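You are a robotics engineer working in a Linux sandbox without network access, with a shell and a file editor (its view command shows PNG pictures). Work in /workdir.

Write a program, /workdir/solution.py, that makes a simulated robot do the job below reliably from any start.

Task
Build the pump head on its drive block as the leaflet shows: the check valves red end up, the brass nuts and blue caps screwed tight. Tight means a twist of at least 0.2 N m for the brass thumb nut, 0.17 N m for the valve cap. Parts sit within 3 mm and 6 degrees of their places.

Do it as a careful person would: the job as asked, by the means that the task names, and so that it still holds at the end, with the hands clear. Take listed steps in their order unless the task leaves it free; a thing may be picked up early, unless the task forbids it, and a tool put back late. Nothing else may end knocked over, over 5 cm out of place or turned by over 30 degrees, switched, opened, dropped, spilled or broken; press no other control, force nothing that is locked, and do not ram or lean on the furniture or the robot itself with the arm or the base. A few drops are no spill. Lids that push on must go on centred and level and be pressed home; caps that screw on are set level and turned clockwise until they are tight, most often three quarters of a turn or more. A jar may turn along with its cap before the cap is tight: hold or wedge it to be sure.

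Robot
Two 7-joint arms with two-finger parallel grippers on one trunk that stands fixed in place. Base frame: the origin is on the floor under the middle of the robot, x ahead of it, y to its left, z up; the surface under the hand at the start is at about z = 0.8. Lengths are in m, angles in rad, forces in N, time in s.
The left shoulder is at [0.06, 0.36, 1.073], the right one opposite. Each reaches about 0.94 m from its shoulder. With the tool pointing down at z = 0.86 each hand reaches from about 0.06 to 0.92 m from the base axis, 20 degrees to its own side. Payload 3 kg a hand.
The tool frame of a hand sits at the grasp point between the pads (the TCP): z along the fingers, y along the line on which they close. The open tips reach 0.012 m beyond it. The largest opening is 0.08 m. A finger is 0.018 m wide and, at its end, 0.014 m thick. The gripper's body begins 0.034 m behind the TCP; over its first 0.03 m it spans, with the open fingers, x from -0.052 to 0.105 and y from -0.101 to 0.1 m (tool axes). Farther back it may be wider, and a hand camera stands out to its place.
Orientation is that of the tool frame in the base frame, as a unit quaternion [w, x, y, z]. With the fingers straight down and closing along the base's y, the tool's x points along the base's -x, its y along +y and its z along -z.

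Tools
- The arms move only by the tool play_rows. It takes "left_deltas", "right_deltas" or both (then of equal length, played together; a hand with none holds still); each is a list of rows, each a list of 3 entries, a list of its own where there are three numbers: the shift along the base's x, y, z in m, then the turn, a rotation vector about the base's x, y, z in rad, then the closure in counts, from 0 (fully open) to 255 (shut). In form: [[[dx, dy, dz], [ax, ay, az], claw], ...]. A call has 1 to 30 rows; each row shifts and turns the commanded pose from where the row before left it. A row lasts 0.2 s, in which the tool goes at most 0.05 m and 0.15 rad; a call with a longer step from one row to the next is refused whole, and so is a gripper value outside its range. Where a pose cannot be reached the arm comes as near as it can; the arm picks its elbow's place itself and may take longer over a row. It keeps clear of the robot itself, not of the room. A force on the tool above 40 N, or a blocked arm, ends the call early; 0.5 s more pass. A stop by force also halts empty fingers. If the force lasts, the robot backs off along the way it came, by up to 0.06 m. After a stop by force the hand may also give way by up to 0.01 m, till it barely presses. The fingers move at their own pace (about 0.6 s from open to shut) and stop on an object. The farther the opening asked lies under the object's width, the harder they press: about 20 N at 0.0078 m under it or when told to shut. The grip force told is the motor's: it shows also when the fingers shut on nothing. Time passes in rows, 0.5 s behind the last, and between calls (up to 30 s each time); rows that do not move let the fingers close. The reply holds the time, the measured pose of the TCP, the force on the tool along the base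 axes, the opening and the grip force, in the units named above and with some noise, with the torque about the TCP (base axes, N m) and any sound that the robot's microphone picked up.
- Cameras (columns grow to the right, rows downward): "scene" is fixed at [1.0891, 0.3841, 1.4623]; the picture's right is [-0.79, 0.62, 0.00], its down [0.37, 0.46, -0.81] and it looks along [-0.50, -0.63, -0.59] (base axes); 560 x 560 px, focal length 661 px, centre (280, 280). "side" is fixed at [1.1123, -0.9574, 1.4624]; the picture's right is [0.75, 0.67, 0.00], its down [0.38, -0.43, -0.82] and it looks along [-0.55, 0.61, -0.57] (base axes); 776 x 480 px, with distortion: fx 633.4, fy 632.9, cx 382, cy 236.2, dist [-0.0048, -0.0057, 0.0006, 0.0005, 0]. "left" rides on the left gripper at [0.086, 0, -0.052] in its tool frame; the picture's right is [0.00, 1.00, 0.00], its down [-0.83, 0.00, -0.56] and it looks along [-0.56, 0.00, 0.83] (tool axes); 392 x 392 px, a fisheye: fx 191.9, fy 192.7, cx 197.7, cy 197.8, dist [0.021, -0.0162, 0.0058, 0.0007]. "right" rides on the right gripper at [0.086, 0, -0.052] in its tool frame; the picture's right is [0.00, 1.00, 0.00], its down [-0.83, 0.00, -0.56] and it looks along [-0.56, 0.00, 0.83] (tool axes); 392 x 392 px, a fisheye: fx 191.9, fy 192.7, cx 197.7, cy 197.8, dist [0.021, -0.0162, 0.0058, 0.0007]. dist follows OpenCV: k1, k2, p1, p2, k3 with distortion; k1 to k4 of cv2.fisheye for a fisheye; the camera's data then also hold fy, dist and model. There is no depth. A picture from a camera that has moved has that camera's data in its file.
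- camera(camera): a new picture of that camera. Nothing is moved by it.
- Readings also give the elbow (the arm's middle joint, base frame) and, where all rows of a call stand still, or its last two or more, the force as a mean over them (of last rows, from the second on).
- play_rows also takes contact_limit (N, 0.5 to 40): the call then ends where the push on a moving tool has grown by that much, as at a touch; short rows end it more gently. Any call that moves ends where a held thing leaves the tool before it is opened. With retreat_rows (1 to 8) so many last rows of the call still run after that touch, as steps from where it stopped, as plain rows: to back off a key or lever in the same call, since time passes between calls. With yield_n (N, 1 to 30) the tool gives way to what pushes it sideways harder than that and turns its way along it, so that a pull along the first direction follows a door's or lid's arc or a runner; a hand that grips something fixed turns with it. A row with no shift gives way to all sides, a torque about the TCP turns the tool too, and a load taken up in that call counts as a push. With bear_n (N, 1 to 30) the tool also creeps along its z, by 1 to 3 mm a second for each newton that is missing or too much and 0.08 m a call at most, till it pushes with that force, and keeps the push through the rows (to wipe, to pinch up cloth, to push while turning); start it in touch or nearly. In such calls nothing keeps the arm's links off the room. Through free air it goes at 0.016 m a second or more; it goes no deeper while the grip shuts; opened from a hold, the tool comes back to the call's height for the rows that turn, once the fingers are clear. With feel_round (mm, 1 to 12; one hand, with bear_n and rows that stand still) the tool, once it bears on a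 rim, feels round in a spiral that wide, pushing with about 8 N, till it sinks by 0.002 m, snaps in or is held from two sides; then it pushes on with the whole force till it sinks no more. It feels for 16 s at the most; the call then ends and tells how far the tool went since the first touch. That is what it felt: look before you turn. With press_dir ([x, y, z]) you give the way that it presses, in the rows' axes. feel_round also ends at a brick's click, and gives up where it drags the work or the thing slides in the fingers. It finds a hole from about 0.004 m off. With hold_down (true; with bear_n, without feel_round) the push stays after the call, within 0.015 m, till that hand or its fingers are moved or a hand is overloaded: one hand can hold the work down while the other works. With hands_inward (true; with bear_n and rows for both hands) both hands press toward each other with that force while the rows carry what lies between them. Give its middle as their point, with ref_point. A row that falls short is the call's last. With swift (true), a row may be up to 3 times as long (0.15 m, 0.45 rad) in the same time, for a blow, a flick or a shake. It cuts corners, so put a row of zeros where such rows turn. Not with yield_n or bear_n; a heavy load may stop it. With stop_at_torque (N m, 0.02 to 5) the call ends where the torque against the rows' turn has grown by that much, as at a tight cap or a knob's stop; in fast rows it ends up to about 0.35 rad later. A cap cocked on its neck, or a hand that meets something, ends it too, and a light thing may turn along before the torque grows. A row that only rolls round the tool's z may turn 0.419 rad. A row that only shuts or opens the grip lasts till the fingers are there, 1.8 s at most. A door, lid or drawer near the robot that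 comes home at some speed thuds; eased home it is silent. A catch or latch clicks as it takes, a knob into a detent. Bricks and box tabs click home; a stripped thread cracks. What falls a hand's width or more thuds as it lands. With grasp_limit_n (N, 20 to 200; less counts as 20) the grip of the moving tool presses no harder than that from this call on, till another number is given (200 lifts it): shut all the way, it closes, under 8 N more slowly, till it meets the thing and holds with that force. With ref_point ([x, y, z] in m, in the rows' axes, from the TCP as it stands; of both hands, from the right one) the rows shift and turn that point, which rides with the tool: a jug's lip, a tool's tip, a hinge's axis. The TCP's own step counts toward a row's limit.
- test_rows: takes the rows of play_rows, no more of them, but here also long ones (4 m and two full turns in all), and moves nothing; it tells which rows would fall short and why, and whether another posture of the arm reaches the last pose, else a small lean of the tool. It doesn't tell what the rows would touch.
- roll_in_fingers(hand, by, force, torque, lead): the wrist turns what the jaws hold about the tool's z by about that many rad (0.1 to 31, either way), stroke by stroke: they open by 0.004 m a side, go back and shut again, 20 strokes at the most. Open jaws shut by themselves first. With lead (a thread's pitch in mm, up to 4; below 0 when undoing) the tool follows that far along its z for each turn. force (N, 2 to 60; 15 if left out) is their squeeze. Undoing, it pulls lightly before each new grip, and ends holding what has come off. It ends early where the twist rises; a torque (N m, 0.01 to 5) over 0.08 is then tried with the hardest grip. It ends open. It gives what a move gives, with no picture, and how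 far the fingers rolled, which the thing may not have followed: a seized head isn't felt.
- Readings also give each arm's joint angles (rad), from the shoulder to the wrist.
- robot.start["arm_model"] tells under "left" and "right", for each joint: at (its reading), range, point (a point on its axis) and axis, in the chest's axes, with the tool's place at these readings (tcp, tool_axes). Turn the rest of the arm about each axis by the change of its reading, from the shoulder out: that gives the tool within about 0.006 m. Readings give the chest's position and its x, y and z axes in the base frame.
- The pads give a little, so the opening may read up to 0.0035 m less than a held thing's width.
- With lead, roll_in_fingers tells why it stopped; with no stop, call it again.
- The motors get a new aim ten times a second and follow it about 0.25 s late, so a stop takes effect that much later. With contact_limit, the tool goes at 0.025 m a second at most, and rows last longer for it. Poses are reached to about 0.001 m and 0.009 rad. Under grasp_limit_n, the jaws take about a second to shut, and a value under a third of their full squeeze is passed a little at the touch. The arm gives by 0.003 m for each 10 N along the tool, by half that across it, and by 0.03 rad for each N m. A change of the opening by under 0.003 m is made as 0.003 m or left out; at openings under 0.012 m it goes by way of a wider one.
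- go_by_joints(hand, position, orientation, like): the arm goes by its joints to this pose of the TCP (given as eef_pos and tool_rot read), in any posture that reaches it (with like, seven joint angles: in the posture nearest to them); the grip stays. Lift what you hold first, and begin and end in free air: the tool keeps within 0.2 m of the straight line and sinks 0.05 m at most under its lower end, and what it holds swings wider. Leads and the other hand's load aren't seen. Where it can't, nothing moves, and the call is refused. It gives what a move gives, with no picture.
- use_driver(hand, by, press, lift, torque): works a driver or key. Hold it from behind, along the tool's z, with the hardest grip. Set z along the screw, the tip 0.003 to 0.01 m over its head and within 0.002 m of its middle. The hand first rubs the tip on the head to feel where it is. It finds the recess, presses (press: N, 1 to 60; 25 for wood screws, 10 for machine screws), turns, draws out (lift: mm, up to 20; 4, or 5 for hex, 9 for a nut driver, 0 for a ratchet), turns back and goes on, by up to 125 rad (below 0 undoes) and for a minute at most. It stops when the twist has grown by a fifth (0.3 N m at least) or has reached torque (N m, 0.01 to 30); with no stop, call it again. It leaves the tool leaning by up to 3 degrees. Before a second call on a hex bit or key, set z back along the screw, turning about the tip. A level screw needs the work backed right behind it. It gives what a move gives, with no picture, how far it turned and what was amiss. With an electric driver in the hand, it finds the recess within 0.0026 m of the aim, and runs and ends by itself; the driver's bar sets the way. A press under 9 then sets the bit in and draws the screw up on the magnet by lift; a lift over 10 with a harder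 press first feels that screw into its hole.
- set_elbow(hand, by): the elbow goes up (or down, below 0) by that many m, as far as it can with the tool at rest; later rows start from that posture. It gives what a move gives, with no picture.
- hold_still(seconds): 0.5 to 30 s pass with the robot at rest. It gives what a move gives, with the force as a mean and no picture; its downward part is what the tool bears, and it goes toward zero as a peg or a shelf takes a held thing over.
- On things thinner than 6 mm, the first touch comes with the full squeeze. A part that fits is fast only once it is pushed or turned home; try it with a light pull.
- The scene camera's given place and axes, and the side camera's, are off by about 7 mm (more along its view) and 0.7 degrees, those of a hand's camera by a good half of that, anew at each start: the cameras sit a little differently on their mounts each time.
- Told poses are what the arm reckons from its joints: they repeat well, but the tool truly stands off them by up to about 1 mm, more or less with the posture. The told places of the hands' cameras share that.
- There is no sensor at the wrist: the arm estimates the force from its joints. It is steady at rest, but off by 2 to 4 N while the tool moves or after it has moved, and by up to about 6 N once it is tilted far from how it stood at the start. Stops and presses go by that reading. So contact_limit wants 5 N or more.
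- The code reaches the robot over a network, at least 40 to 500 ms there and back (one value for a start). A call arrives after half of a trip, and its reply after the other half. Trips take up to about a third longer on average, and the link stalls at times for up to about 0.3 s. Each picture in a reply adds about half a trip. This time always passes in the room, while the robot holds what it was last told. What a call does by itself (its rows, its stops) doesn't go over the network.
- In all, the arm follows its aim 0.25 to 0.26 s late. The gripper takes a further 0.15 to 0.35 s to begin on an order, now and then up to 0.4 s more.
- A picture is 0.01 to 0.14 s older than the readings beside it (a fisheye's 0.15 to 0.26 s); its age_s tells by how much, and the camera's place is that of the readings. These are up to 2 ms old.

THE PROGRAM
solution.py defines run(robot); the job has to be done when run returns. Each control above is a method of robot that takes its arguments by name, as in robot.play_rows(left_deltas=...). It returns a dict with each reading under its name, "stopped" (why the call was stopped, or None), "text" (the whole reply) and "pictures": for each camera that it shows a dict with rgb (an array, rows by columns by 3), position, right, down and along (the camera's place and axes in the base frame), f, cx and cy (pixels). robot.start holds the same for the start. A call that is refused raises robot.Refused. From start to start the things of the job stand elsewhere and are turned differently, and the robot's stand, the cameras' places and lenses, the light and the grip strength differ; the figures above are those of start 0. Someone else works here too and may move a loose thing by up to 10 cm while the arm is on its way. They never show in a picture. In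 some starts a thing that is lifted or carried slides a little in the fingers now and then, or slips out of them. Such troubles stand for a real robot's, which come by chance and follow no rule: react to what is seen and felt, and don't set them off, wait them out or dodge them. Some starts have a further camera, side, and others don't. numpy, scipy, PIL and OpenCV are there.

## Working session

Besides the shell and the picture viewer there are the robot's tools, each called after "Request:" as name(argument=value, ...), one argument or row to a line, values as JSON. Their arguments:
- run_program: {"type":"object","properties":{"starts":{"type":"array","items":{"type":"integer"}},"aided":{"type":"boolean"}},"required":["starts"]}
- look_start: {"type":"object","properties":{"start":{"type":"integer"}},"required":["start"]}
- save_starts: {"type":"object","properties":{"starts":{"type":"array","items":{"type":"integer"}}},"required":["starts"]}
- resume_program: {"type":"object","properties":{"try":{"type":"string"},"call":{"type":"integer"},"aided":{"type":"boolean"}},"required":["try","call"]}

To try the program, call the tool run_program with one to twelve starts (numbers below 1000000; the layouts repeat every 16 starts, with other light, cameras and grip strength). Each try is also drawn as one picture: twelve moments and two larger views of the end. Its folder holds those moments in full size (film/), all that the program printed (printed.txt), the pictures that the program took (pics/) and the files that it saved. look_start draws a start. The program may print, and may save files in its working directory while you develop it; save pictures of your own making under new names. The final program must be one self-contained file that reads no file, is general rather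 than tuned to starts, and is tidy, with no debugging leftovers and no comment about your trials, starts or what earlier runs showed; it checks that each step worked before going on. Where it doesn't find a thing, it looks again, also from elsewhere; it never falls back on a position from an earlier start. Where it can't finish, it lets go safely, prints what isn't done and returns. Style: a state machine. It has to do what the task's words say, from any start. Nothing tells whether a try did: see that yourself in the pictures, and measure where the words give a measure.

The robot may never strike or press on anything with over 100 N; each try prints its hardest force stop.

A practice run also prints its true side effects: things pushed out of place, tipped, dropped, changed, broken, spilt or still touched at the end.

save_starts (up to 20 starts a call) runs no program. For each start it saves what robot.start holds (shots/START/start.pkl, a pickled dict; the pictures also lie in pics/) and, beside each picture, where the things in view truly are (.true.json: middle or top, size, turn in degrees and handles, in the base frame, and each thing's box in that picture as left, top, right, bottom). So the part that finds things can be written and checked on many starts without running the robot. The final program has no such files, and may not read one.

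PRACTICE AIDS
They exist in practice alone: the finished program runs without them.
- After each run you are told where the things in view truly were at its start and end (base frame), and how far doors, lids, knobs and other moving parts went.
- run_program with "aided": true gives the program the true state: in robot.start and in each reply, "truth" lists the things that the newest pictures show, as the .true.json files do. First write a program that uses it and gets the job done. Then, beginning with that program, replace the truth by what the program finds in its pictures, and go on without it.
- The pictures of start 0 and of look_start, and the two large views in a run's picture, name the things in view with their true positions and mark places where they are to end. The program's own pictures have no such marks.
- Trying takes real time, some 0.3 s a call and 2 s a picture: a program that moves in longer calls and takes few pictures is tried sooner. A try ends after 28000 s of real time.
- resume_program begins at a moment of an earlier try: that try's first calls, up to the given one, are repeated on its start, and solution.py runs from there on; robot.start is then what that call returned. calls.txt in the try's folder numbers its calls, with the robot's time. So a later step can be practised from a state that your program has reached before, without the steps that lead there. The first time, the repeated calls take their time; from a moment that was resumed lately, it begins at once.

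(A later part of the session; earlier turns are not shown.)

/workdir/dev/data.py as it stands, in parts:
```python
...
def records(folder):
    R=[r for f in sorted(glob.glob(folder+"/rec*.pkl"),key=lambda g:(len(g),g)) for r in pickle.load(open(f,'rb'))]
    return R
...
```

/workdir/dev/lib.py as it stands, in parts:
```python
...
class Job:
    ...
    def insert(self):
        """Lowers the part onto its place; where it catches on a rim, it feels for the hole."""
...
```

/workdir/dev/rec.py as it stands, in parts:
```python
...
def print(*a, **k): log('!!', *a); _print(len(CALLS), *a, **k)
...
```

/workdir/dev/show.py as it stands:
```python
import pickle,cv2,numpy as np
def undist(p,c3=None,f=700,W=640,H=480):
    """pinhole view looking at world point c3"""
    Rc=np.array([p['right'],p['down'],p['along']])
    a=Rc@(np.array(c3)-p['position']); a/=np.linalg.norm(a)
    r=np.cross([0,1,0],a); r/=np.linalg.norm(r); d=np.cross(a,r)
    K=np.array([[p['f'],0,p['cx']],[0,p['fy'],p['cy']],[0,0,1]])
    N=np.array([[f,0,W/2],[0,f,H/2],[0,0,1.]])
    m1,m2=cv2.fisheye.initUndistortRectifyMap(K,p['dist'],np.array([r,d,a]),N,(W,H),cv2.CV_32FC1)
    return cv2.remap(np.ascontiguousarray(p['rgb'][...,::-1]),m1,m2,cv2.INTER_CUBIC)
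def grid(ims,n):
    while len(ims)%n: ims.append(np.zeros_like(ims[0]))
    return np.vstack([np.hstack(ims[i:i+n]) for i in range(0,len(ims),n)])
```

```bash
cd /workdir; cat dev/lg.py; for s in 4 0; do echo == $s; grep -vE "^ *[0-9]+ +(slide|hold|between|calibrate|leaflet|offset)" runs/040_start$s/log.txt | awk '$1>100' | cut -c1-230 | grep -vE "measure (piston|check|brass|valve|link|drive)" ; done | head -230
```

```text
"""compact log: lg.py RUN [a b] [-v]"""
import sys,re
v='-v' in sys.argv; A=[a for a in sys.argv[1:] if a!='-v']
L=open(f'/workdir/runs/{A[0]}/log.txt').read().splitlines(); a,b=(int(A[1]),int(A[2])) if len(A)>1 else (0,99999)
state=''
for l in L:
    w=l.split()
    if len(w)<2 or not w[0].isdigit(): continue
    if w[1].isupper(): state=w[1]
    if not a<=int(w[0])<=b: continue
    if w[1]=='measure' and state in('SEARCH','SWEEP') and not v: continue
    if w[1] in('hold','slide','between','over','stroke','sector','offset','felt','twisted','calibrate','leaflet') and not v: continue
    if len(A)==1 and w[1]!='!!' and w[1]!='DROPPING': continue
    l=re.sub(r'(\.\d\d\d)\d+',r'\1',l); l=re.sub(r'\s+',' ',l).replace('[ ','[').replace(' ]',']').replace('0.','.')
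    for n in('brass thumb ','check ','valve c','link ','piston s','pump ','wash ','drive '): l=l.replace(n,{'valve c':'c','piston s':'s'}.get(n,''))
    if w[1]=='stock': l=re.sub(r'(\[(?:\.\d+\[[^\]]*\] ){3})(?:\.\d+\[[^\]]*\] ?)*',r'\1',l)
    print(l.strip()[:170])
== 4
 107 DROPPING wash plate@[ 0.7698 -0.3175  0.9063]/29.1 [ 0.7614 -0.3026  0.9213 -2.6316 -0.      0.8311]
 107 !! carry: the wash plate has left the fingers
 107 RECOVER t220 wash plate@[ 0.7699 -0.3175  0.9066]/29.1 
 108 SEARCH t222 wash plate@[ 0.7699 -0.3175  0.9066]/29.1 
 119   stock wash plate [0.74[ 0.788 -0.361] 0.69[ 0.788 -0.361] 0.44[ 0.744 -0.368] 0.42[ 0.837 -0.353] 0.35[ 0.786 -0.355] 0.34[ 0.788 -0.368]] <true [  21.4  -49.3 -103.7] z0.8 yaw-171 tilt180>
 119 EXAMINE t238 wash plate@[ 0.7877 -0.3607  0.818 ]/9.1 
 130   stock wash plate [0.70[ 0.788 -0.361] 0.64[ 0.788 -0.361] 0.39[ 0.837 -0.353] 0.32[ 0.787 -0.355] 0.32[ 0.788 -0.366] 0.20[ 0.541 -0.341]] <true [ 0.3 -0.3  0. ] z0.8 yaw-171 tilt180>
 130 PLAN t267 wash plate@[ 0.7877 -0.3608  0.818 ]/9.0 
 130 APPROACH t267 wash plate@[ 0.7877 -0.3608  0.818 ]/9.0 right [ 0.786 -0.361  0.822  3.299 -0.2    0.   ] spot (array([ 0.799, -0.431,  0.878]), 1.57, array([ 0.8 , -0.43,  0.88, -1.41,  1.37, -0.  ]))
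 136   measure wash plate [-0.3 -0.4  0.3] merit 0.78 [#50 #51 #52] <true [ 0.5  0.2 -0.3] z0.8 yaw-171 tilt180>
 136 PICK t285 wash plate@[ 0.7875 -0.3612  0.818 ]/8.7 
 146 SET_DOWN t298 wash plate@[ 0.788  -0.3611  0.843 ]/8.9 right [ 0.786 -0.361  0.822 -2.989 -0.2    0.   ] spot (array([ 0.799, -0.431,  0.878]), 1.57, array([ 0.8 , -0.43,  0.88, -1.41,  1.37, -0.  ]))
 152 PLAN t316 wash plate@[ 0.7986 -0.4311  0.878 ]/9.0 
 152 APPROACH t316 wash plate@[ 0.7986 -0.4311  0.878 ]/9.0 right [ 0.802 -0.45   0.919 -1.413 -0.58   0.   ] spot (array([0.54, 0.24, 0.8 ]), 0.0, array([ 0.5 ,  0.25,  0.82, -0.37,  0.99,  0.  ]))
 160   measure wash plate [1.1 1.  0.8] merit 0.65 [#55 #56 #57] <true [-0.   0.1 -0.9] z0.8 yaw99 tilt90>
 160 PICK t329 wash plate@[ 0.7997 -0.4302  0.878 ]/8.6 
 171 SET_DOWN t343 wash plate@[ 0.8    -0.4298  0.9033]/119.3 right [ 0.802 -0.449  0.919 -1.42  -0.58   0.   ] spot (array([0.54, 0.24, 0.8 ]), 0.0, array([ 0.5 ,  0.25,  0.82, -0.37,  0.99,  0.  ]))
 177 PLAN t363 wash plate@[0.54 0.24 0.8 ]/-21.0 
 177 APPROACH t363 wash plate@[0.54 0.24 0.8 ]/-21.0 right [ 0.54   0.24   0.822 -0.366  0.     0.   ] spot None
 186   measure wash plate [-0.3  1.   0.7] merit 0.81 [#60 #61 #62] <true [ 0.3 -0.  -0.7] z0.8 yaw159 tilt0>
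 186 !! VERDICT wash plate ok 159s tries 3 <true [ 0.3 -0.   0. ] z0.8 yaw159 tilt0>
 186 PLAN t375 wash plate@[0.5397 0.241  0.8   ]/-21.0 
 186 APPROACH t375 wash plate@[0.5397 0.241  0.8   ]/-21.0 right [ 0.54   0.241  0.822 -0.367  0.     0.   ] spot None
 192   measure wash plate [0.1 0.1 0.6] merit 0.81 [#63 #64 #65] <true [ 0.3 -0.1 -0.6] z0.8 yaw159 tilt0>
 192 PICK t383 wash plate@[0.5397 0.2411 0.8   ]/-21.0 
 203 DROPPING wash plate@[0.525  0.1672 0.9045]/-114.5 [ 0.5423  0.1584  0.9161 -1.9951 -0.     -0.9903]
 203 !! carry: the wash plate has left the fingers
 203 RECOVER t408 wash plate@[0.525  0.1672 0.9044]/-114.5 
 204 SEARCH t410 wash plate@[0.525  0.1672 0.9044]/-114.5 
 215   stock wash plate [0.68[0.395 0.223] 0.55[0.395 0.223] 0.44[0.405 0.265] 0.30[0.409 0.218] 0.29[0.397 0.222] 0.10[0.361 0.283]] <true [-136.9   60.  -100.4] z0.8 yaw76 tilt0>
 215 EXAMINE t427 wash plate@[0.3953 0.2235 0.8   ]/76.1 
 228   stock wash plate [0.77[0.395 0.224] 0.61[0.395 0.224] 0.36[0.4   0.222] 0.24[0.394 0.225] 0.11[0.441 0.151] 0.10[0.351 0.301]] <true [-0.3  0.5  0. ] z0.8 yaw76 tilt0>
 228 PLAN t464 wash plate@[0.3951 0.2238 0.8   ]/75.9 
 228 APPROACH t464 wash plate@[0.3951 0.2238 0.8   ]/75.9 right [0.395 0.224 0.822 4.467 0.    0.   ] spot None
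 239   measure wash plate [-0.1 -0.1  0.5] merit 0.81 [#77 #78 #79] <true [ 0.   0.2 -0.5] z0.8 yaw76 tilt0>
 239 !! VERDICT wash plate ok 84s tries 1 <true [0.  0.2 0. ] z0.8 yaw76 tilt0>
 239 PLAN t488 wash plate@[0.395  0.2238 0.8   ]/76.0 
 239 APPROACH t488 wash plate@[0.395  0.2238 0.8   ]/76.0 right [0.395 0.224 0.822 4.468 0.    0.   ] spot None
 245   measure wash plate [0.1 0.  0.6] merit 0.81 [#80 #81 #82] <true [-0.1  0.2 -0.6] z0.8 yaw76 tilt0>
 245 PICK t495 wash plate@[0.3951 0.2238 0.8   ]/76.0 
 258 DROPPING wash plate@[0.4383 0.0383 0.9099]/121.6 [ 0.4538  0.0464  0.9229 -1.0198  0.     -0.903 ]
 258 !! carry: the wash plate has left the fingers
 258 RECOVER t519 wash plate@[0.4384 0.0381 0.9098]/121.6 
 259 SEARCH t521 wash plate@[0.4384 0.0381 0.9098]/121.6 
 270   stock wash plate [0.74[0.413 0.024] 0.74[0.413 0.024] 0.28[0.411 0.02 ] 0.23[0.41  0.022] 0.13[ 0.634 -0.126] 0.11[ 0.639 -0.13 ]] <true [-31.4 -17.8 -99.4] z0.8 yaw112 tilt90>
 270 EXAMINE t536 wash plate@[0.4211 0.0271 0.816 ]/-68.1 
 282   stock wash plate [0.71[0.413 0.024] 0.67[0.413 0.024] 0.33[0.407 0.022] 0.32[0.409 0.022] 0.10[0.535 0.018] 0.09[0.535 0.018]] <true [ 0.2  0.3 -0. ] z0.8 yaw112 tilt90>
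 282 PLAN t570 wash plate@[0.4215 0.0272 0.816 ]/-68.2 
 282 APPROACH t570 wash plate@[0.4215 0.0272 0.816 ]/-68.2 right [ 0.413  0.024  0.834 -1.19   0.     0.   ] spot (array([0.72, 0.02, 0.8 ]), 0.0, array([ 0.72,  0.01,  0.84, -2.76, -0.  , -0.67]))
 291   measure wash plate [ 0.  -0.8  0.4] merit 0.78 [#94 #95 #96] <true [-0.1  0.9 -0.4] z0.8 yaw112 tilt90>
 291 PICK t590 wash plate@[0.4215 0.0264 0.816 ]/-68.2 
 300 SET_DOWN t601 wash plate@[0.4213 0.0262 0.8408]/-68.0 right [ 0.413  0.023  0.834 -1.19  -0.     0.   ] spot (array([0.72, 0.02, 0.8 ]), 0.0, array([ 0.72,  0.01,  0.84, -2.76, -0.  , -0.67]))
 306 SEARCH t619 wash plate@[0.72 0.02 0.8 ]/-158.2 
 320   measure wash plate [ 1.9 -7.9  1.5] merit 0.82 [#100 #101 #102 #103] <true [-0.9 -0.1 -1.5] z0.8 yaw21 tilt0>
 320 PLAN t647 wash plate@[0.7219 0.0121 0.8   ]/-158.8 
 320 APPROACH t647 wash plate@[0.7219 0.0121 0.8   ]/-158.8 right [0.722 0.012 0.822 3.512 0.    0.   ] spot None
 329   measure wash plate [-0.3  0.   1. ] merit 0.80 [#104 #105 #106] <true [-0.6 -0.1 -1. ] z0.8 yaw21 tilt0>
 329 !! VERDICT wash plate ok 149s tries 2 <true [-0.6 -0.1  0. ] z0.8 yaw21 tilt0>
 329 PLAN t664 pump head@[ 0.6539 -0.5564  0.8   ]/23.2 
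 329 APPROACH t664 pump head@[ 0.6539 -0.5564  0.8   ]/23.2 right [ 0.654 -0.556  0.822  3.547  0.     0.   ] spot None
 335   measure pump head [-0.5 -0.6  0.7] merit 0.71 [#107 #108 #109] <true [ 0.7  0.  -0.7] z0.8 yaw23 tilt0>
 335 PICK t674 pump head@[ 0.6533 -0.557   0.8   ]/23.2 
 348 DROPPING pump head@[ 0.5843 -0.3974  0.9146]/-99.5 [ 0.6022 -0.4018  0.9244  1.4071 -0.      1.0966]
 348 !! carry: the pump head has left the fingers
 348 RECOVER t701 pump head@[ 0.5843 -0.3974  0.9146]/-99.5 
 349 SEARCH t703 pump head@[ 0.5843 -0.3974  0.9146]/-99.5 
 360   stock pump head [0.46[ 0.589 -0.383] 0.42[ 0.591 -0.386] 0.34[ 0.595 -0.399] 0.27[ 0.488 -0.404] 0.26[ 0.513 -0.454] 0.26[ 0.598 -0.262]] <true [ -13.8   17.5 -104.1] z0.8 yaw-167 tilt79>
 360 EXAMINE t718 pump head@[ 0.594  -0.4035  0.8162]/-166.7 
 371   stock pump head [0.44[ 0.589 -0.383] 0.43[ 0.63  -0.139] 0.40[ 0.589 -0.383] 0.39[ 0.622 -0.147] 0.36[ 0.593 -0.4  ] 0.35[ 0.625 -0.142]] <true [-0.2  0.4  0.3] z0.8 yaw-167 tilt79>
 371 PLAN t768 pump head@[ 0.5932 -0.4036  0.8164]/-166.7 
 371 APPROACH t768 pump head@[ 0.5932 -0.4036  0.8164]/-166.7 right [ 0.608 -0.358  0.831  1.802  0.     0.   ] spot (array([ 0.78, -0.6 ,  0.8 ]), 0.0, array([ 0.75, -0.6 ,  0.85, -1.34,  1.39, -0.  ]))
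 377   measure pump head [ 0.6 -0.4 -0.9] merit 0.54 [#121 #122 #123] <true [-0.2  0.8  0.7] z0.8 yaw-167 tilt79>
 377 PICK t795 pump head@[ 0.5939 -0.404   0.8164]/-166.8 
 387 SET_DOWN t808 pump head@[ 0.5937 -0.4032  0.8419]/-166.8 right [ 0.609 -0.358  0.831  1.801 -0.     0.   ] spot (array([ 0.78, -0.6 ,  0.8 ]), 0.0, array([ 0.75, -0.6 ,  0.85, -1.34,  1.39, -0.  ]))
 394 PLAN t826 pump head@[ 0.78 -0.6   0.8 ]/13.3 
 394 APPROACH t826 pump head@[ 0.78 -0.6   0.8 ]/13.3 right [ 0.78  -0.6    0.822  3.373  0.     0.   ] spot None
 402   measure pump head [ 0.4 -3.2  0.4] merit 0.24 [#126 #127 #128] <true [ 1.6 -7.8 -0.4] z0.8 yaw-4 tilt0>
 402 !! the pump head is not where it was
 402 SEARCH t838 pump head@[ 0.78 -0.6   0.8 ]/13.3 
 412   measure pump head [ 0.8 -2.4 -0.1] merit 0.19 [#130 #131 #132 #133] <true [ 1.1 -8.6  0.1] z0.8 yaw-4 tilt0>
 412   stock pump head [0.65[ 0.782 -0.611] 0.32[ 0.732 -0.607] 0.31[ 0.831 -0.614] 0.26[ 0.781 -0.618] 0.18[ 0.777 -0.648] 0.16[ 0.829 -0.616]] <true [  2. -11.  -0.] z0.8 yaw-4 tilt0>
 412 EXAMINE t852 pump head@[ 0.7816 -0.6109  0.8   ]/175.8 
 424   stock pump head [0.69[ 0.782 -0.611] 0.35[ 0.732 -0.608] 0.35[ 0.831 -0.615] 0.20[ 0.781 -0.588] 0.18[ 0.782 -0.574] 0.17[ 0.735 -0.607]] <true [ 0.4 -0.1 -0. ] z0.8 yaw-4 tilt0>
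 424 PLAN t881 pump head@[ 0.7817 -0.6113  0.8   ]/175.7 
 424 APPROACH t881 pump head@[ 0.7817 -0.6113  0.8   ]/175.7 right [ 0.782 -0.611  0.822  3.066  0.     0.   ] spot None
 430   measure pump head [-0.3 -0.   0.6] merit 0.71 [#138 #139 #140] <true [ 0.6  0.3 -0.6] z0.8 yaw-4 tilt0>
 430 !! VERDICT pump head ok 192s tries 3 <true [ 0.6  0.3 -0. ] z0.8 yaw-4 tilt0>
 430 PLAN t890 pump head@[ 0.7814 -0.6113  0.8   ]/175.6 
 430 APPROACH t890 pump head@[ 0.7814 -0.6113  0.8   ]/175.6 right [ 0.781 -0.611  0.822  3.065  0.     0.   ] spot None
 436   measure pump head [-0.1 -0.1  0.6] merit 0.71 [#141 #142 #143] <true [ 0.6  0.3 -0.6] z0.8 yaw-4 tilt0>
 436 PICK t898 pump head@[ 0.7814 -0.6113  0.8   ]/175.6 
 447 DROPPING pump head@[ 0.6597 -0.4499  0.9121]/-26.9 [ 0.6674 -0.4342  0.9227 -0.4666 -0.     -1.0668]
 447 !! carry: the pump head has left the fingers
 447 RECOVER t925 pump head@[ 0.6596 -0.4504  0.9125]/-27.0 
 448 SEARCH t927 pump head@[ 0.6596 -0.4504  0.9125]/-27.0 
 459   stock pump head [0.47[ 0.651 -0.491] 0.40[ 0.564 -0.167] 0.37[ 0.66 -0.48] 0.35[ 0.578 -0.138] 0.33[ 0.595 -0.287] 0.31[ 0.594 -0.286]] <true [ -15.9  -58.  -106.6] z0.8 yaw150 tilt90>
 459 EXAMINE t943 pump head@[ 0.6615 -0.4734  0.816 ]/-30.4 
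 470   stock pump head [0.46[ 0.652 -0.492] 0.37[ 0.659 -0.48 ] 0.36[ 0.656 -0.169] 0.29[ 0.507 -0.351] 0.29[ 0.508 -0.359] 0.28[ 0.552 -0.263]] <true [ 1.2 -0.5 -0. ] z0.8 yaw150 tilt90>
 470 PLAN t993 pump head@[ 0.6625 -0.4734  0.816 ]/-30.5 
 470 APPROACH t993 pump head@[ 0.6625 -0.4734  0.816 ]/-30.5 right [ 0.619 -0.498  0.823  4.181 -0.2    0.   ] spot (array([0.56, 0.22, 0.8 ]), 0.0, array([ 0.55,  0.2 ,  0.84, -0.01,  1.37, -0.  ]))
 476   measure pump head [ 0.4  0.1 -0.2] merit 0.46 [#155 #156 #157] <true [-0.3 -0.6  0.3] z0.8 yaw150 tilt90>
 476 PICK t1013 pump head@[ 0.663  -0.4733  0.816 ]/-30.5 
 484 SET_DOWN t1023 pump head@[ 0.6629 -0.4731  0.8418]/-30.3 right [ 0.62  -0.498  0.823 -2.104 -0.2    0.   ] spot (array([0.56, 0.22, 0.8 ]), 0.0, array([ 0.55,  0.2 ,  0.84, -0.01,  1.37, -0.  ]))
 491 PLAN t1046 pump head@[0.56 0.22 0.8 ]/89.5 
 491 APPROACH t1046 pump head@[0.56 0.22 0.8 ]/89.5 right [0.56  0.22  0.822 4.704 0.    0.   ] spot None
 501   measure pump head [ 7.   0.3 -0.5] merit 0.22 [#160 #161 #162] <true [ 6.  -1.3  0.5] z0.8 yaw-104 tilt0>
 501 !! the pump head is not where it was
 501 SEARCH t1063 pump head@[0.56 0.22 0.8 ]/89.5 
 511   measure pump head [ 7.7  0.1 -0. ] merit 0.20 [#164 #165 #166 #167] <true [ 5.3 -1.1  0. ] z0.8 yaw-104 tilt0>
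 511   stock pump head [0.63[0.573 0.22 ] 0.49[0.717 0.037] 0.32[0.585 0.268] 0.31[0.719 0.036] 0.31[0.56  0.171] 0.28[0.717 0.033]] <true [13. -1. -0.] z0.8 yaw-104 tilt0>
 511 EXAMINE t1077 pump head@[0.5729 0.2196 0.8   ]/75.9 
 524   stock pump head [0.72[0.573 0.219] 0.37[0.561 0.171] 0.37[0.586 0.268] 0.25[0.572 0.222] 0.20[0.55  0.223] 0.19[0.61  0.213]] <true [ 0.1 -0.6 -0. ] z0.8 yaw-104 tilt0>
 524 PLAN t1113 pump head@[0.5733 0.2193 0.8   ]/75.7 
 524 APPROACH t1113 pump head@[0.5733 0.2193 0.8   ]/75.7 right [0.573 0.219 0.822 4.462 0.    0.   ] spot None
 533   measure pump head [-0.5  0.2  0.2] merit 0.71 [#172 #173 #174] <true [ 0.2 -0.5 -0.2] z0.8 yaw-104 tilt0>
 533 !! VERDICT pump head ok 213s tries 3 <true [ 0.2 -0.5 -0. ] z0.8 yaw-104 tilt0>
 533 FINISH t1134  
 535 !! done: all parts are seated, and the nuts and caps took their twist
== 0
 107 DROPPING wash plate@[ 0.7805 -0.438   0.899 ]/-141.0 [ 0.7709 -0.4257  0.9142 -2.4553 -0.      0.8104]
 107 !! carry: the wash plate has left the fingers
 107 RECOVER t217 wash plate@[ 0.7807 -0.4384  0.8994]/-140.5 
 108 SEARCH t219 wash plate@[ 0.7807 -0.4384  0.8994]/-140.5 
 119   stock wash plate [0.78[ 0.78  -0.427] 0.63[ 0.78  -0.427] 0.40[ 0.775 -0.424] 0.38[ 0.785 -0.431] 0.25[ 0.603 -0.436] 0.22[ 0.517 -0.217]] <true [  4.5   6.4 -96.6] z0.8 yaw52 tilt0>
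 119 EXAMINE t234 wash plate@[ 0.78   -0.4274  0.8   ]/52.6 
 131   stock wash plate [0.75[ 0.78  -0.427] 0.59[ 0.78  -0.427] 0.25[ 0.562 -0.24 ] 0.22[ 0.561 -0.237] 0.21[ 0.624 -0.281] 0.17[ 0.592 -0.229]] <true [1.  0.4 0. ] z0.8 yaw52 tilt0>
 131 PLAN t262 wash plate@[ 0.78   -0.4274  0.8   ]/52.7 
 131 APPROACH t262 wash plate@[ 0.78   -0.4274  0.8   ]/52.7 right [ 0.78  -0.427  0.822  4.061  0.     0.   ] spot None
 138   measure wash plate [0.2 0.  0.6] merit 0.86 [#50 #51 #52] <true [ 0.8  0.3 -0.6] z0.8 yaw52 tilt0>
 138 !! VERDICT wash plate ok 62s tries 1 <true [0.8 0.3 0. ] z0.8 yaw52 tilt0>
 138 PLAN t275 wash plate@[ 0.7802 -0.4273  0.8   ]/52.6 
 138 APPROACH t275 wash plate@[ 0.7802 -0.4273  0.8   ]/52.6 right [ 0.78  -0.427  0.822  4.06   0.     0.   ] spot None
 144   measure wash plate [-0.1  0.   0.7] merit 0.86 [#53 #54 #55] <true [ 0.9  0.3 -0.7] z0.8 yaw52 tilt0>
 144 PICK t283 wash plate@[ 0.7801 -0.4273  0.8   ]/52.6 
 156 DROPPING wash plate@[ 0.6903 -0.3244  0.933 ]/163.3 [ 0.686  -0.341   0.9468 -0.2893 -0.      0.8898]
 156 !! carry: the wash plate has left the fingers
 156 RECOVER t308 wash plate@[ 0.6902 -0.3246  0.9328]/163.9 
 157 SEARCH t310 wash plate@[ 0.6902 -0.3246  0.9328]/163.9 
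 168   measure pump head [-0.  -0.1  0.9] merit 0.75 [#59 #60 #61 #62] <true [ 0.2  0.4 -0.9] z0.8 yaw10 tilt0>
 168   stock wash plate [0.65[ 0.728 -0.278] 0.62[ 0.728 -0.278] 0.61[ 0.728 -0.278] 0.59[ 0.728 -0.278] 0.57[ 0.728 -0.278] 0.57[ 0.728 -0.278]] <true [  40.8   53.3 -114.4] z0.8 yaw155 tilt87>
 168 EXAMINE t327 wash plate@[ 0.7316 -0.2695  0.8241]/-25.0 
 178   stock wash plate [0.63[ 0.728 -0.278] 0.63[ 0.728 -0.278] 0.59[ 0.728 -0.278] 0.59[ 0.728 -0.278] 0.59[ 0.728 -0.278] 0.59[ 0.728 -0.278]] <true [ 1.2 -0.3 -0.6] z0.8 yaw155 tilt87>
 178 PLAN t378 wash plate@[ 0.7318 -0.27    0.8245]/-24.9 
 178 APPROACH t378 wash plate@[ 0.7318 -0.27    0.8245]/-24.9 right [ 0.729 -0.278  0.843  2.714  0.     0.   ] spot (array([0.6 , 0.18, 0.8 ]), 0.0, array([0.61, 0.17, 0.85, 0.62, 0.  , 0.75]))
 185   measure wash plate [-0.8  0.7 -0.1] merit 0.75 [#67 #68 #69] <true [ 1.8 -0.5 -1. ] z0.8 yaw155 tilt87>
 185 PICK t414 wash plate@[ 0.731  -0.2693  0.8245]/-25.0 
 194 SET_DOWN t425 wash plate@[ 0.7315 -0.2691  0.8497]/-24.6 right [ 0.729 -0.277  0.843  2.713 -0.     0.   ] spot (array([0.6 , 0.18, 0.8 ]), 0.0, array([0.61, 0.17, 0.85, 0.62, 0.  , 0.75]))
 202 SEARCH t449 wash plate@[0.6  0.18 0.8 ]/-148.9 
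 214   measure wash plate [-3.1  7.6  2.1] merit 0.17 [#73 #74 #75 #76] <true [-3.9  7.4  4.9] z0.8 yaw30 tilt90>
 214   stock wash plate [0.74[0.592 0.195] 0.73[0.592 0.195] 0.28[0.594 0.199] 0.24[0.594 0.199] 0.10[0.624 0.032] 0.08[0.568 0.045]] <true [-7. 15.  7.] z0.8 yaw30 tilt90>
 214 EXAMINE t465 wash plate@[0.5876 0.2026 0.816 ]/30.2 
 226   stock wash plate [0.73[0.593 0.195] 0.69[0.593 0.195] 0.30[0.59  0.199] 0.30[0.589 0.199] 0.14[0.655 0.003] 0.12[0.653 0.004]] <true [ 0.9  0.2 -0. ] z0.8 yaw30 tilt90>
 226 PLAN t495 wash plate@[0.5971 0.1869 0.816 ]/-150.0 
 226 APPROACH t495 wash plate@[0.5971 0.1869 0.816 ]/-150.0 right [0.593 0.195 0.834 3.665 0.    0.   ] spot (array([ 0.82, -0.26,  0.8 ]), 0.0, array([ 0.81, -0.25,  0.84,  0.52, -0.  , -0.67]))
 233   measure wash plate [-0.5  0.2  0.2] merit 0.75 [#81 #82 #83] <true [ 1.   0.1 -0.2] z0.8 yaw30 tilt90>
 233 PICK t512 wash plate@[0.5965 0.1872 0.816 ]/-149.8 
 245 SET_DOWN t526 wash plate@[0.5968 0.1873 0.8406]/-149.9 right [ 0.592  0.195  0.834 -2.615 -0.     0.   ] spot (array([ 0.82, -0.26,  0.8 ]), 0.0, array([ 0.81, -0.25,  0.84,  0.52, -0.  , -0.67]))
 253 SEARCH t551 wash plate@[ 0.82 -0.26  0.8 ]/30.0 
 264   measure wash plate [-3.7  1.9  0.6] merit 0.85 [#87 #88 #89 #90] <true [ 0.7  0.1 -0.6] z0.8 yaw-150 tilt0>
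 264 PLAN t565 wash plate@[ 0.8163 -0.2581  0.8   ]/30.1 
 264 APPROACH t565 wash plate@[ 0.8163 -0.2581  0.8   ]/30.1 right [ 0.816 -0.258  0.822  3.667  0.     0.   ] spot None
 271   measure wash plate [-0.1  0.1  0.8] merit 0.82 [#91 #92 #93] <true [ 0.8 -0.1 -0.8] z0.8 yaw-150 tilt0>
 271 !! VERDICT wash plate ok 274s tries 3 <true [ 0.8 -0.1  0. ] z0.8 yaw-150 tilt0>
 271 PLAN t578 wash plate@[ 0.8162 -0.2579  0.8   ]/30.1 
 271 APPROACH t578 wash plate@[ 0.8162 -0.2579  0.8   ]/30.1 right [ 0.816 -0.258  0.822  3.666  0.     0.   ] spot None
 277   measure wash plate [-0.  -0.   0.8] merit 0.81 [#94 #95 #96] <true [ 0.8 -0.1 -0.8] z0.8 yaw-150 tilt0>
 277 PICK t586 wash plate@[ 0.8162 -0.2579  0.8   ]/30.1 
 288 DROPPING wash plate@[ 0.7186 -0.2517  0.923 ]/-178.9 [ 0.7186 -0.2682  0.9389  0.0208 -0.      0.8081]
 288 !! carry: the wash plate has left the fingers
 288 RECOVER t610 wash plate@[ 0.7186 -0.2521  0.9231]/-179.0 
 289 SEARCH t612 wash plate@[ 0.7186 -0.2521  0.9231]/-179.0 
 300   stock wash plate [0.71[ 0.717 -0.202] 0.70[ 0.717 -0.202] 0.69[ 0.717 -0.202] 0.69[ 0.717 -0.202] 0.67[ 0.717 -0.202] 0.67[ 0.717 -0.202]] <true [   0.3   56.6 -111.3] z0.8 yaw23 tilt173>
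 300 EXAMINE t626 wash plate@[ 0.7183 -0.2018  0.8273]/-157.2 
 312   stock wash plate [0.67[ 0.718 -0.202] 0.67[ 0.718 -0.202] 0.66[ 0.718 -0.202] 0.66[ 0.718 -0.202] 0.64[ 0.718 -0.202] 0.64[ 0.718 -0.202]] <true [ 1.7  0.1 -0.4] z0.8 yaw23 tilt173>
 312 PLAN t684 wash plate@[ 0.7188 -0.2018  0.8272]/22.7 
 312 APPROACH t684 wash plate@[ 0.7188 -0.2018  0.8272]/22.7 right [ 0.752 -0.188  0.827  3.534  0.2    0.   ] spot (array([ 0.8  , -0.36 ,  0.818]), 3.14, array([ 0.76, -0.36,  0.82, -0.13,  0.09,  0.  ]))
 319   measure wash plate [-0.1  0.1 -0.1] merit 0.76 [#108 #109 #110] <true [ 1.3 -0.2 -0.2] z0.8 yaw23 tilt173>
 319 PICK t724 wash plate@[ 0.7187 -0.2017  0.8272]/22.7 
 330 SET_DOWN t738 wash plate@[ 0.7181 -0.2016  0.8518]/22.4 right [ 0.752 -0.188  0.827 -2.75   0.2    0.   ] spot (array([ 0.8  , -0.36 ,  0.818]), 3.14, array([ 0.76, -0.36,  0.82, -0.13,  0.09,  0.  ]))
 336 PLAN t754 wash plate@[ 0.8   -0.36   0.818]/172.5 
 336 APPROACH t754 wash plate@[ 0.8   -0.36   0.818]/172.5 right [ 0.793 -0.359  0.822 -0.131 -0.2    0.   ] spot (array([ 0.453, -0.215,  0.878]), 1.57, array([ 0.45, -0.21,  0.87, -0.65,  1.37, -0.  ]))
 343   measure wash plate [0.3 0.9 0. ] merit 0.81 [#113 #114 #115] <true [ 0.7  0.1 -0. ] z0.8 yaw173 tilt180>
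 343 PICK t770 wash plate@[ 0.8003 -0.3591  0.818 ]/173.1 
 353 SET_DOWN t783 wash plate@[ 0.8004 -0.3596  0.8428]/173.1 right [ 0.794 -0.358  0.822 -0.121 -0.2    0.   ] spot (array([ 0.453, -0.215,  0.878]), 1.57, array([ 0.45, -0.21,  0.87, -0.65,  1.37, -0.  ]))
 360 PLAN t802 wash plate@[ 0.4529 -0.2145  0.878 ]/52.5 
 360 APPROACH t802 wash plate@[ 0.4529 -0.2145  0.878 ]/52.5 right [ 0.468 -0.226  0.919 -0.655 -0.58   0.   ] spot (array([0.44, 0.3 , 0.8 ]), 0.0, array([0.47, 0.28, 0.82, 2.49, 0.99, 0.  ]))
 368   measure wash plate [-0.2 -0.4  0.6] merit 0.58 [#118 #119 #120] <true [ 0.2  0.4 -0.6] z0.8 yaw-38 tilt90>
 368 PICK t814 wash plate@[ 0.4526 -0.2149  0.878 ]/52.8 
 377 SET_DOWN t826 wash plate@[ 0.452  -0.2157  0.9026]/-72.5 right [ 0.468 -0.226  0.919 -0.65  -0.58   0.   ] spot (array([0.44, 0.3 , 0.8 ]), 0.0, array([0.47, 0.28, 0.82, 2.49, 0.99, 0.  ]))
 384 PLAN t845 wash plate@[0.44 0.3  0.8 ]/142.5 
 384 APPROACH t845 wash plate@[0.44 0.3  0.8 ]/142.5 right [ 0.44   0.3    0.822 -0.655  0.     0.   ] spot None
 393   measure wash plate [-0.4  1.   0.7] merit 0.56 [#123 #124 #125] <true [ 11.4 -70.   -0.7] z0.8 yaw143 tilt0>
 393 !! VERDICT wash plate ok 257s tries 4 <true [ 11.4 -70.    0. ] z0.8 yaw143 tilt0>
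 393 PLAN t863 pump head@[ 0.6038 -0.4364  0.8   ]/10.1 
 393 APPROACH t863 pump head@[ 0.6038 -0.4364  0.8   ]/10.1 right [ 0.598 -0.437  0.822  3.319  0.     0.   ] spot None
 400   measure pump head [-0.7  0.1  0.3] merit 0.79 [#126 #127 #128] <true [ 1.   0.4 -0.3] z0.8 yaw10 tilt0>
 400 PICK t876 pump head@[ 0.603  -0.4364  0.8   ]/10.0 
 412 DROPPING pump head@[ 0.6209 -0.3853  0.9345]/-48.0 [ 0.6028 -0.3929  0.9462  2.3049 -0.     -1.0106]
 412 !! carry: the pump head has left the fingers
 412 RECOVER t899 pump head@[ 0.621  -0.3852  0.935 ]/-48.0 
 413 SEARCH t901 pump head@[ 0.621  -0.3852  0.935 ]/-48.0 
 424   stock pump head [0.50[ 0.588 -0.471] 0.43[ 0.589 -0.456] 0.35[ 0.577 -0.458] 0.30[ 0.636 -0.471] 0.30[ 0.566 -0.23 ] 0.29[ 0.579 -0.294]] <true [ -18.7  -73.  -130.1] z0.8 yaw-1 tilt90>
 424 EXAMINE t916 pump head@[ 0.5882 -0.4495  0.816 ]/-0.9 
 436   stock pump head [0.55[ 0.589 -0.47 ] 0.52[ 0.589 -0.47 ] 0.31[ 0.699 -0.239] 0.31[ 0.691 -0.245] 0.30[ 0.7   -0.246] 0.30[ 0.639 -0.471]] <true [ 1.1  0.5 -0. ] z0.8 yaw-1 tilt90>
 436 PLAN t972 pump head@[ 0.589  -0.4489  0.816 ]/-0.9 
 436 APPROACH t972 pump head@[ 0.589  -0.4489  0.816 ]/-0.9 right [ 0.613 -0.492  0.823  4.696 -0.2    0.   ] spot (array([0.44, 0.12, 0.8 ]), 0.0, array([ 0.46,  0.14,  0.84, -1.06,  1.37, -0.  ]))
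 442   measure pump head [-0.2 -0.3  0.5] merit 0.59 [#140 #141 #142] <true [ 0.5  0.2 -0.4] z0.8 yaw-1 tilt90>
 442 PICK t994 pump head@[ 0.5888 -0.4492  0.816 ]/-0.8 
 452 SET_DOWN t1007 pump head@[ 0.5896 -0.4488  0.8402]/-0.8 right [ 0.613 -0.492  0.823 -1.585 -0.2    0.   ] spot (array([0.44, 0.12, 0.8 ]), 0.0, array([ 0.46,  0.14,  0.84, -1.06,  1.37, -0.  ]))
 452 !! set_down: the pump head has left the fingers
 452 RECOVER t1009 pump head@[ 0.5888 -0.449   0.9105]/-0.7 
 453 SEARCH t1011 pump head@[ 0.5888 -0.449   0.9105]/-0.7 
 464   stock pump head [0.71[ 0.578 -0.481] 0.41[ 0.534 -0.504] 0.36[ 0.622 -0.458] 0.33[ 0.572 -0.259] 0.30[ 0.606 -0.265] 0.26[ 0.662 -0.287]] <true [ -9.5 -11.  -89.5] z0.8 yaw27 tilt0>
 464 EXAMINE t1026 pump head@[ 0.5781 -0.4811  0.8   ]/27.5 
 476   stock pump head [0.71[ 0.578 -0.481] 0.40[ 0.534 -0.504] 0.36[ 0.623 -0.458] 0.36[ 0.572 -0.15 ] 0.27[ 0.581 -0.481] 0.27[ 0.569 -0.203]] <true [ 0.9  0.1 -0. ] z0.8 yaw27 tilt0>
 476 PLAN t1055 pump head@[ 0.5782 -0.4811  0.8   ]/27.5 
 476 APPROACH t1055 pump head@[ 0.5782 -0.4811  0.8   ]/27.5 right [ 0.578 -0.481  0.822  3.622  0.     0.   ] spot None
 482   measure pump head [-0.1 -0.1  0.3] merit 0.78 [#154 #155 #156] <true [ 1.   0.2 -0.3] z0.8 yaw27 tilt0>
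 482 !! VERDICT pump head ok 170s tries 2 <true [ 1.   0.2 -0. ] z0.8 yaw27 tilt0>
 482 PLAN t1065 pump head@[ 0.578  -0.4812  0.8   ]/27.5 
 482 APPROACH t1065 pump head@[ 0.578  -0.4812  0.8   ]/27.5 right [ 0.578 -0.481  0.822  3.622  0.     0.   ] spot None
 488   measure pump head [ 0.  -0.1  0.5] merit 0.77 [#157 #158 #159] <true [ 1.   0.3 -0.5] z0.8 yaw27 tilt0>
 488 PICK t1073 pump head@[ 0.578  -0.4813  0.8   ]/27.5 
 499 DROPPING pump head@[ 0.571  -0.4321  0.9338]/-75.9 [ 0.5886 -0.4273  0.9492  1.8121 -0.      0.9073]
 499 !! carry: the pump head has left the fingers
 499 RECOVER t1097 pump head@[ 0.571  -0.4322  0.9341]/-75.9 
 500 SEARCH t1099 pump head@[ 0.571  -0.4322  0.9341]/-75.9 
 511   stock pump head [0.26[ 0.576 -0.302] 0.26[ 0.577 -0.302] 0.25[ 0.577 -0.301] 0.24[ 0.573 -0.303] 0.24[ 0.676 -0.301] 0.24[ 0.676 -0.301]] <true [-115.1  -25.8 -131. ] z0.8 yaw-91 tilt90>
 511 !! no pump head is known
```

```bash
cd /workdir; export OMP_NUM_THREADS=1; cat dev/v1.py; python dev/lg.py 040_start0 499 670 | cut -c1-150 | head -40;  python dev/lg.py 040_start6 202 256 | cut -c1-150; python dev/lg.py 040_start8 150 196 | cut -c1-150
```

```text
import sys; sys.path.insert(0,'/workdir/dev')
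from data import *
ims=[]
for a in sys.argv[1:]:
    run,idx=a.split(':'); R=records('/workdir/runs/'+run)
    for i in map(int,idx.split(',')):
        im=cv2.resize(bgr(view_of(R[i])),None,fx=1.25,fy=1.25); cv2.putText(im,f'{run[4:]} {i}',(5,15),0,.5,(0,255,255),1); ims.append(im)
while len(ims)%3: ims.append(ims[0]*0)
cv2.imwrite('/workdir/v/a.png',np.vstack([np.hstack(ims[i:i+3]) for i in range(0,len(ims),3)]))
499 DROPPING head@[.571 -.432 .933]/-75.9 [.588 -.427 .949 1.812 -. .907]
499 !! carry: the head has left the fingers
499 RECOVER t1097 head@[.571 -.432 .934]/-75.9
500 SEARCH t1099 head@[.571 -.432 .934]/-75.9
511 stock head [.26[.576 -.302] .26[.577 -.302] .25[.577 -.301] ] <true [-115.1 -25.8 -131.] z.8 yaw-91 tilt90>
511 !! no head is known
511 SWEEP t1113 head@[.571 -.432 .934]/-75.9
545 stock plate [.73[.45 .231] .58[.45 .23] .35[.453 .234] ] <true [-115.1 -25.8 -131.] z.8 yaw-91 tilt90>
545 stock head [.31[.661 -.293] .31[.622 .015] .31[.265 .355] ] <true [-115.1 -25.8 -131.] z.8 yaw-91 tilt90>
545 stock capillary [.63[.463 -.101] .45[.476 -.106] .35[.467 -.103] ] <true [-115.1 -25.8 -131.] z.8 yaw-91 tilt90>
545 !! no head is known
545 SWEEP t1191 head@[.571 -.432 .934]/-75.9
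578 stock head [.40[.464 -.452] .39[.457 -.454] .39[.458 -.457] ] <true [-115.1 -25.8 -131.] z.8 yaw-91 tilt90>
578 EXAMINE t1277 head@[.461 -.457 .848]/-89.4
590 stock head [.46[.433 -.524] .41[.433 -.526] .34[.568 -.252] ] <true [8.2 -1.7 -12.] z.8 yaw-91 tilt90>
590 EXAMINE t1336 head@[.412 -.522 .878]/84.0
599 stock head [.35[.414 -.495] .29[.455 -.548] .28[.456 -.548] ] <true [38.7 7.3 -62.] z.8 yaw-91 tilt90>
599 EXAMINE t1368 head@[.418 -.473 .878]/-1.5
610 stock head [.37[.634 -.153] .36[.576 -.309] .36[.651 -.309] ] <true [57.9 4.6 -62.] z.8 yaw-91 tilt90>
610 EXAMINE t1392 head@[.634 -.145 .872]/53.5
621 stock head [.26[.566 .015] .26[.618 -.006] .25[.662 -.284] ] <true [-162. -30.8 -37.1] z.8 yaw-91 tilt90>
621 SEARCH t1433 head@[.634 -.145 .872]/53.5
631 stock head [.31[.46 -.456] .26[.578 -.301] .26[.573 -.247] ] <true [-162. -30.8 -37.1] z.8 yaw-91 tilt90>
631 !! no head is known
631 SWEEP t1474 head@[.634 -.145 .872]/53.5
665 stock head [.32[.307 -.424] .32[.312 -.427] .31[.322 -.407] ] <true [-162. -30.8 -37.1] z.8 yaw-91 tilt90>
665 !! VERDICT head FAILED 462s tries 14 <true [-162. -30.8 -37.1] z.8 yaw-91 tilt90>
665 FINISH t1554
667 !! done: all parts are seated, and the nuts and caps took their twist
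202 DROPPING plate@[.772 .329 .904]/-61.2 [.754 .321 .916 -1.071 -. 1.050]
202 !! carry: the plate has left the fingers
202 RECOVER t376 plate@[.772 .329 .905]/-61.3
203 SEARCH t378 plate@[.772 .329 .905]/-61.3
204 stock plate [] <true [78.8 28.2 -10.6] z.8 yaw96 tilt180>
204 !! no plate is known
204 SWEEP t379 plate@[.772 .329 .905]/-61.3
241 stock plate [.72[.844 .354] .70[.844 .354] .43[.849 .305] ] <true [78.8 28.2 -10.6] z.8 yaw96 tilt180>
241 EXAMINE t456 plate@[.843 .354 .818]/95.8
254 stock plate [.74[.843 .354] .68[.843 .354] .44[.839 .396] ] <true [.1 -.1 .] z.8 yaw96 tilt180>
254 PLAN t499 plate@[.843 .354 .818]/95.8
254 DRAG t499 plate@[.843 .354 .818]/95.8
254 !! drag: the plate cannot be drawn nearer
254 RECOVER t499 plate@[.843 .354 .818]/95.8
255 SEARCH t507 plate@[.843 .354 .818]/95.8
150 DROPPING plate@[.611 -.192 .911]/-27.2 [.602 -.210 .92 2.665 -. -1.195]
150 !! carry: the plate has left the fingers
150 RECOVER t314 plate@[.611 -.192 .911]/-27.2
151 SEARCH t316 plate@[.611 -.192 .911]/-27.2
162 stock plate [.56[.649 -.206] .56[.649 -.206] .54[.649 -.206] ] <true [4.9 -5.7 -76.9] z.8 yaw-10 tilt23>
162 EXAMINE t332 plate@[.645 -.204 .830]/169.7
172 stock plate [.55[.649 -.206] .55[.649 -.206] .55[.649 -.206] ] <true [.3 . -.9] z.8 yaw-10 tilt23>
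172 PLAN t385 plate@[.645 -.203 .830]/169.8
172 MOVE_LEAFLET t385 plate@[.645 -.203 .830]/169.8
178 views [#67 #68 #69] <true [.5 -.3 -1.1] z.8 yaw-10 tilt23>
183 pinch [.409 -.195 .890 -2.858 1.028 1.317] .003 [-.700 2.100 6.000] <true [.5 -.3 -1.1] z.8 yaw-10 tilt23>
184 slid .003 [-.100 1.200 4.700] <true [.5 -.3 -1.1] z.8 yaw-10 tilt23>
193 views [#70 #71 #72] <true [.5 -.3 -1.1] z.8 yaw-10 tilt23>
193 PLAN t466 plate@[.645 -.203 .830]/169.8
193 DRAG t466 plate@[.645 -.203 .830]/169.8
194 !! drag: the plate cannot be drawn nearer
194 RECOVER t468 plate@[.645 -.203 .830]/169.8
195 SEARCH t469 plate@[.645 -.203 .830]/169.8
```

```bash
cd /workdir; export OMP_NUM_THREADS=1; grep -E "^ *(5[0-9][0-9]) .*#" runs/040_start0/log.txt | cut -c1-140 | head -8;  grep -E "^ *(2[4-6][0-9]) .*#" runs/040_start6/log.txt | cut -c1-140 | head -3; python - <<'E'
import sys; sys.path.insert(0,'/workdir/dev')
from data import *
for r,a,b in (('040_start0',499,592),('040_start6',202,256),('040_start8',150,173)):
    R=records('/workdir/runs/'+r); print(r,[(i,x['tag'][:3]) for i,x in enumerate(R) if a<=x['call']<=b and x['tag']!='sweep'])
E
```

```text
 545   measure drive block [ 0.4 -0.1 -0.1] merit 0.69 [#179 #180 #181 #182] <true [ 0.7 -0.4 -0.4] z0.8 yaw94 tilt0>
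 545   measure piston holder [-0.5  0.2  0.8] merit 0.86 [#179 #180 #181 #182] 
 545   measure valve holder [-0.1  0.2  0.3] merit 0.85 [#179 #180 #181 #182] 
 545   measure valve cap [0.  0.3 0.4] merit 0.73 [#179 #180 #181 #182] <true [ 0.3 -0.  -0.4] z0.8 yaw-16 tilt0>
 545   measure valve cap [-0.1  0.3  1. ] merit 0.75 [#179 #180 #181 #182] <true [ 0.2 -0.4 -1. ] z0.8 yaw-148 tilt0>
 545   measure brass thumb nut [-0.   0.2  0.2] merit 0.64 [#179 #180 #181 #182] <true [ 1.1 -0.7 -0.7] z0.8 yaw-12 tilt0>
 545   measure brass thumb nut [-0.3 -0.1  0.1] merit 0.72 [#179 #180 #181 #182] <true [ 1.2  0.7 -0.6] z0.8 yaw-44 tilt0>
 545   measure link capillary [3.2 3.8 0.5] merit 0.08 [#179 #180 #181 #182] <true [-18.6  12.3 -15.8] z0.799 yaw-110 tilt83>
 241   measure drive block [ 0.6  0.5 -0.2] merit 0.62 [#87 #88 #89 #90] <true [-0.1 -0.6 -0.3] z0.8 yaw-90 tilt0>
 241   measure piston holder [ 0.2 -0.2  0.2] merit 0.79 [#87 #88 #89 #90] 
 241   measure valve holder [ 0.  -0.3  0.1] merit 0.82 [#87 #88 #89 #90] 
040_start0 [(162, 'sea'), (163, 'sea'), (164, 'sea'), (165, 'sea'), (166, 'sea'), (199, 'exa'), (200, 'exa'), (201, 'exa'), (202, 'exa'), (203, 'exa')]
040_start6 [(91, 'exa'), (92, 'exa'), (93, 'exa'), (94, 'exa')]
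040_start8 [(58, 'sea'), (59, 'sea'), (60, 'sea'), (61, 'sea'), (62, 'sea'), (63, 'exa'), (64, 'exa'), (65, 'exa'), (66, 'exa')]
```

```bash
cd /workdir; export OMP_NUM_THREADS=1; python dev/v1.py 040_start0:162,165,199 040_start6:91,93 040_start8:63
```

```text
(no output)
```

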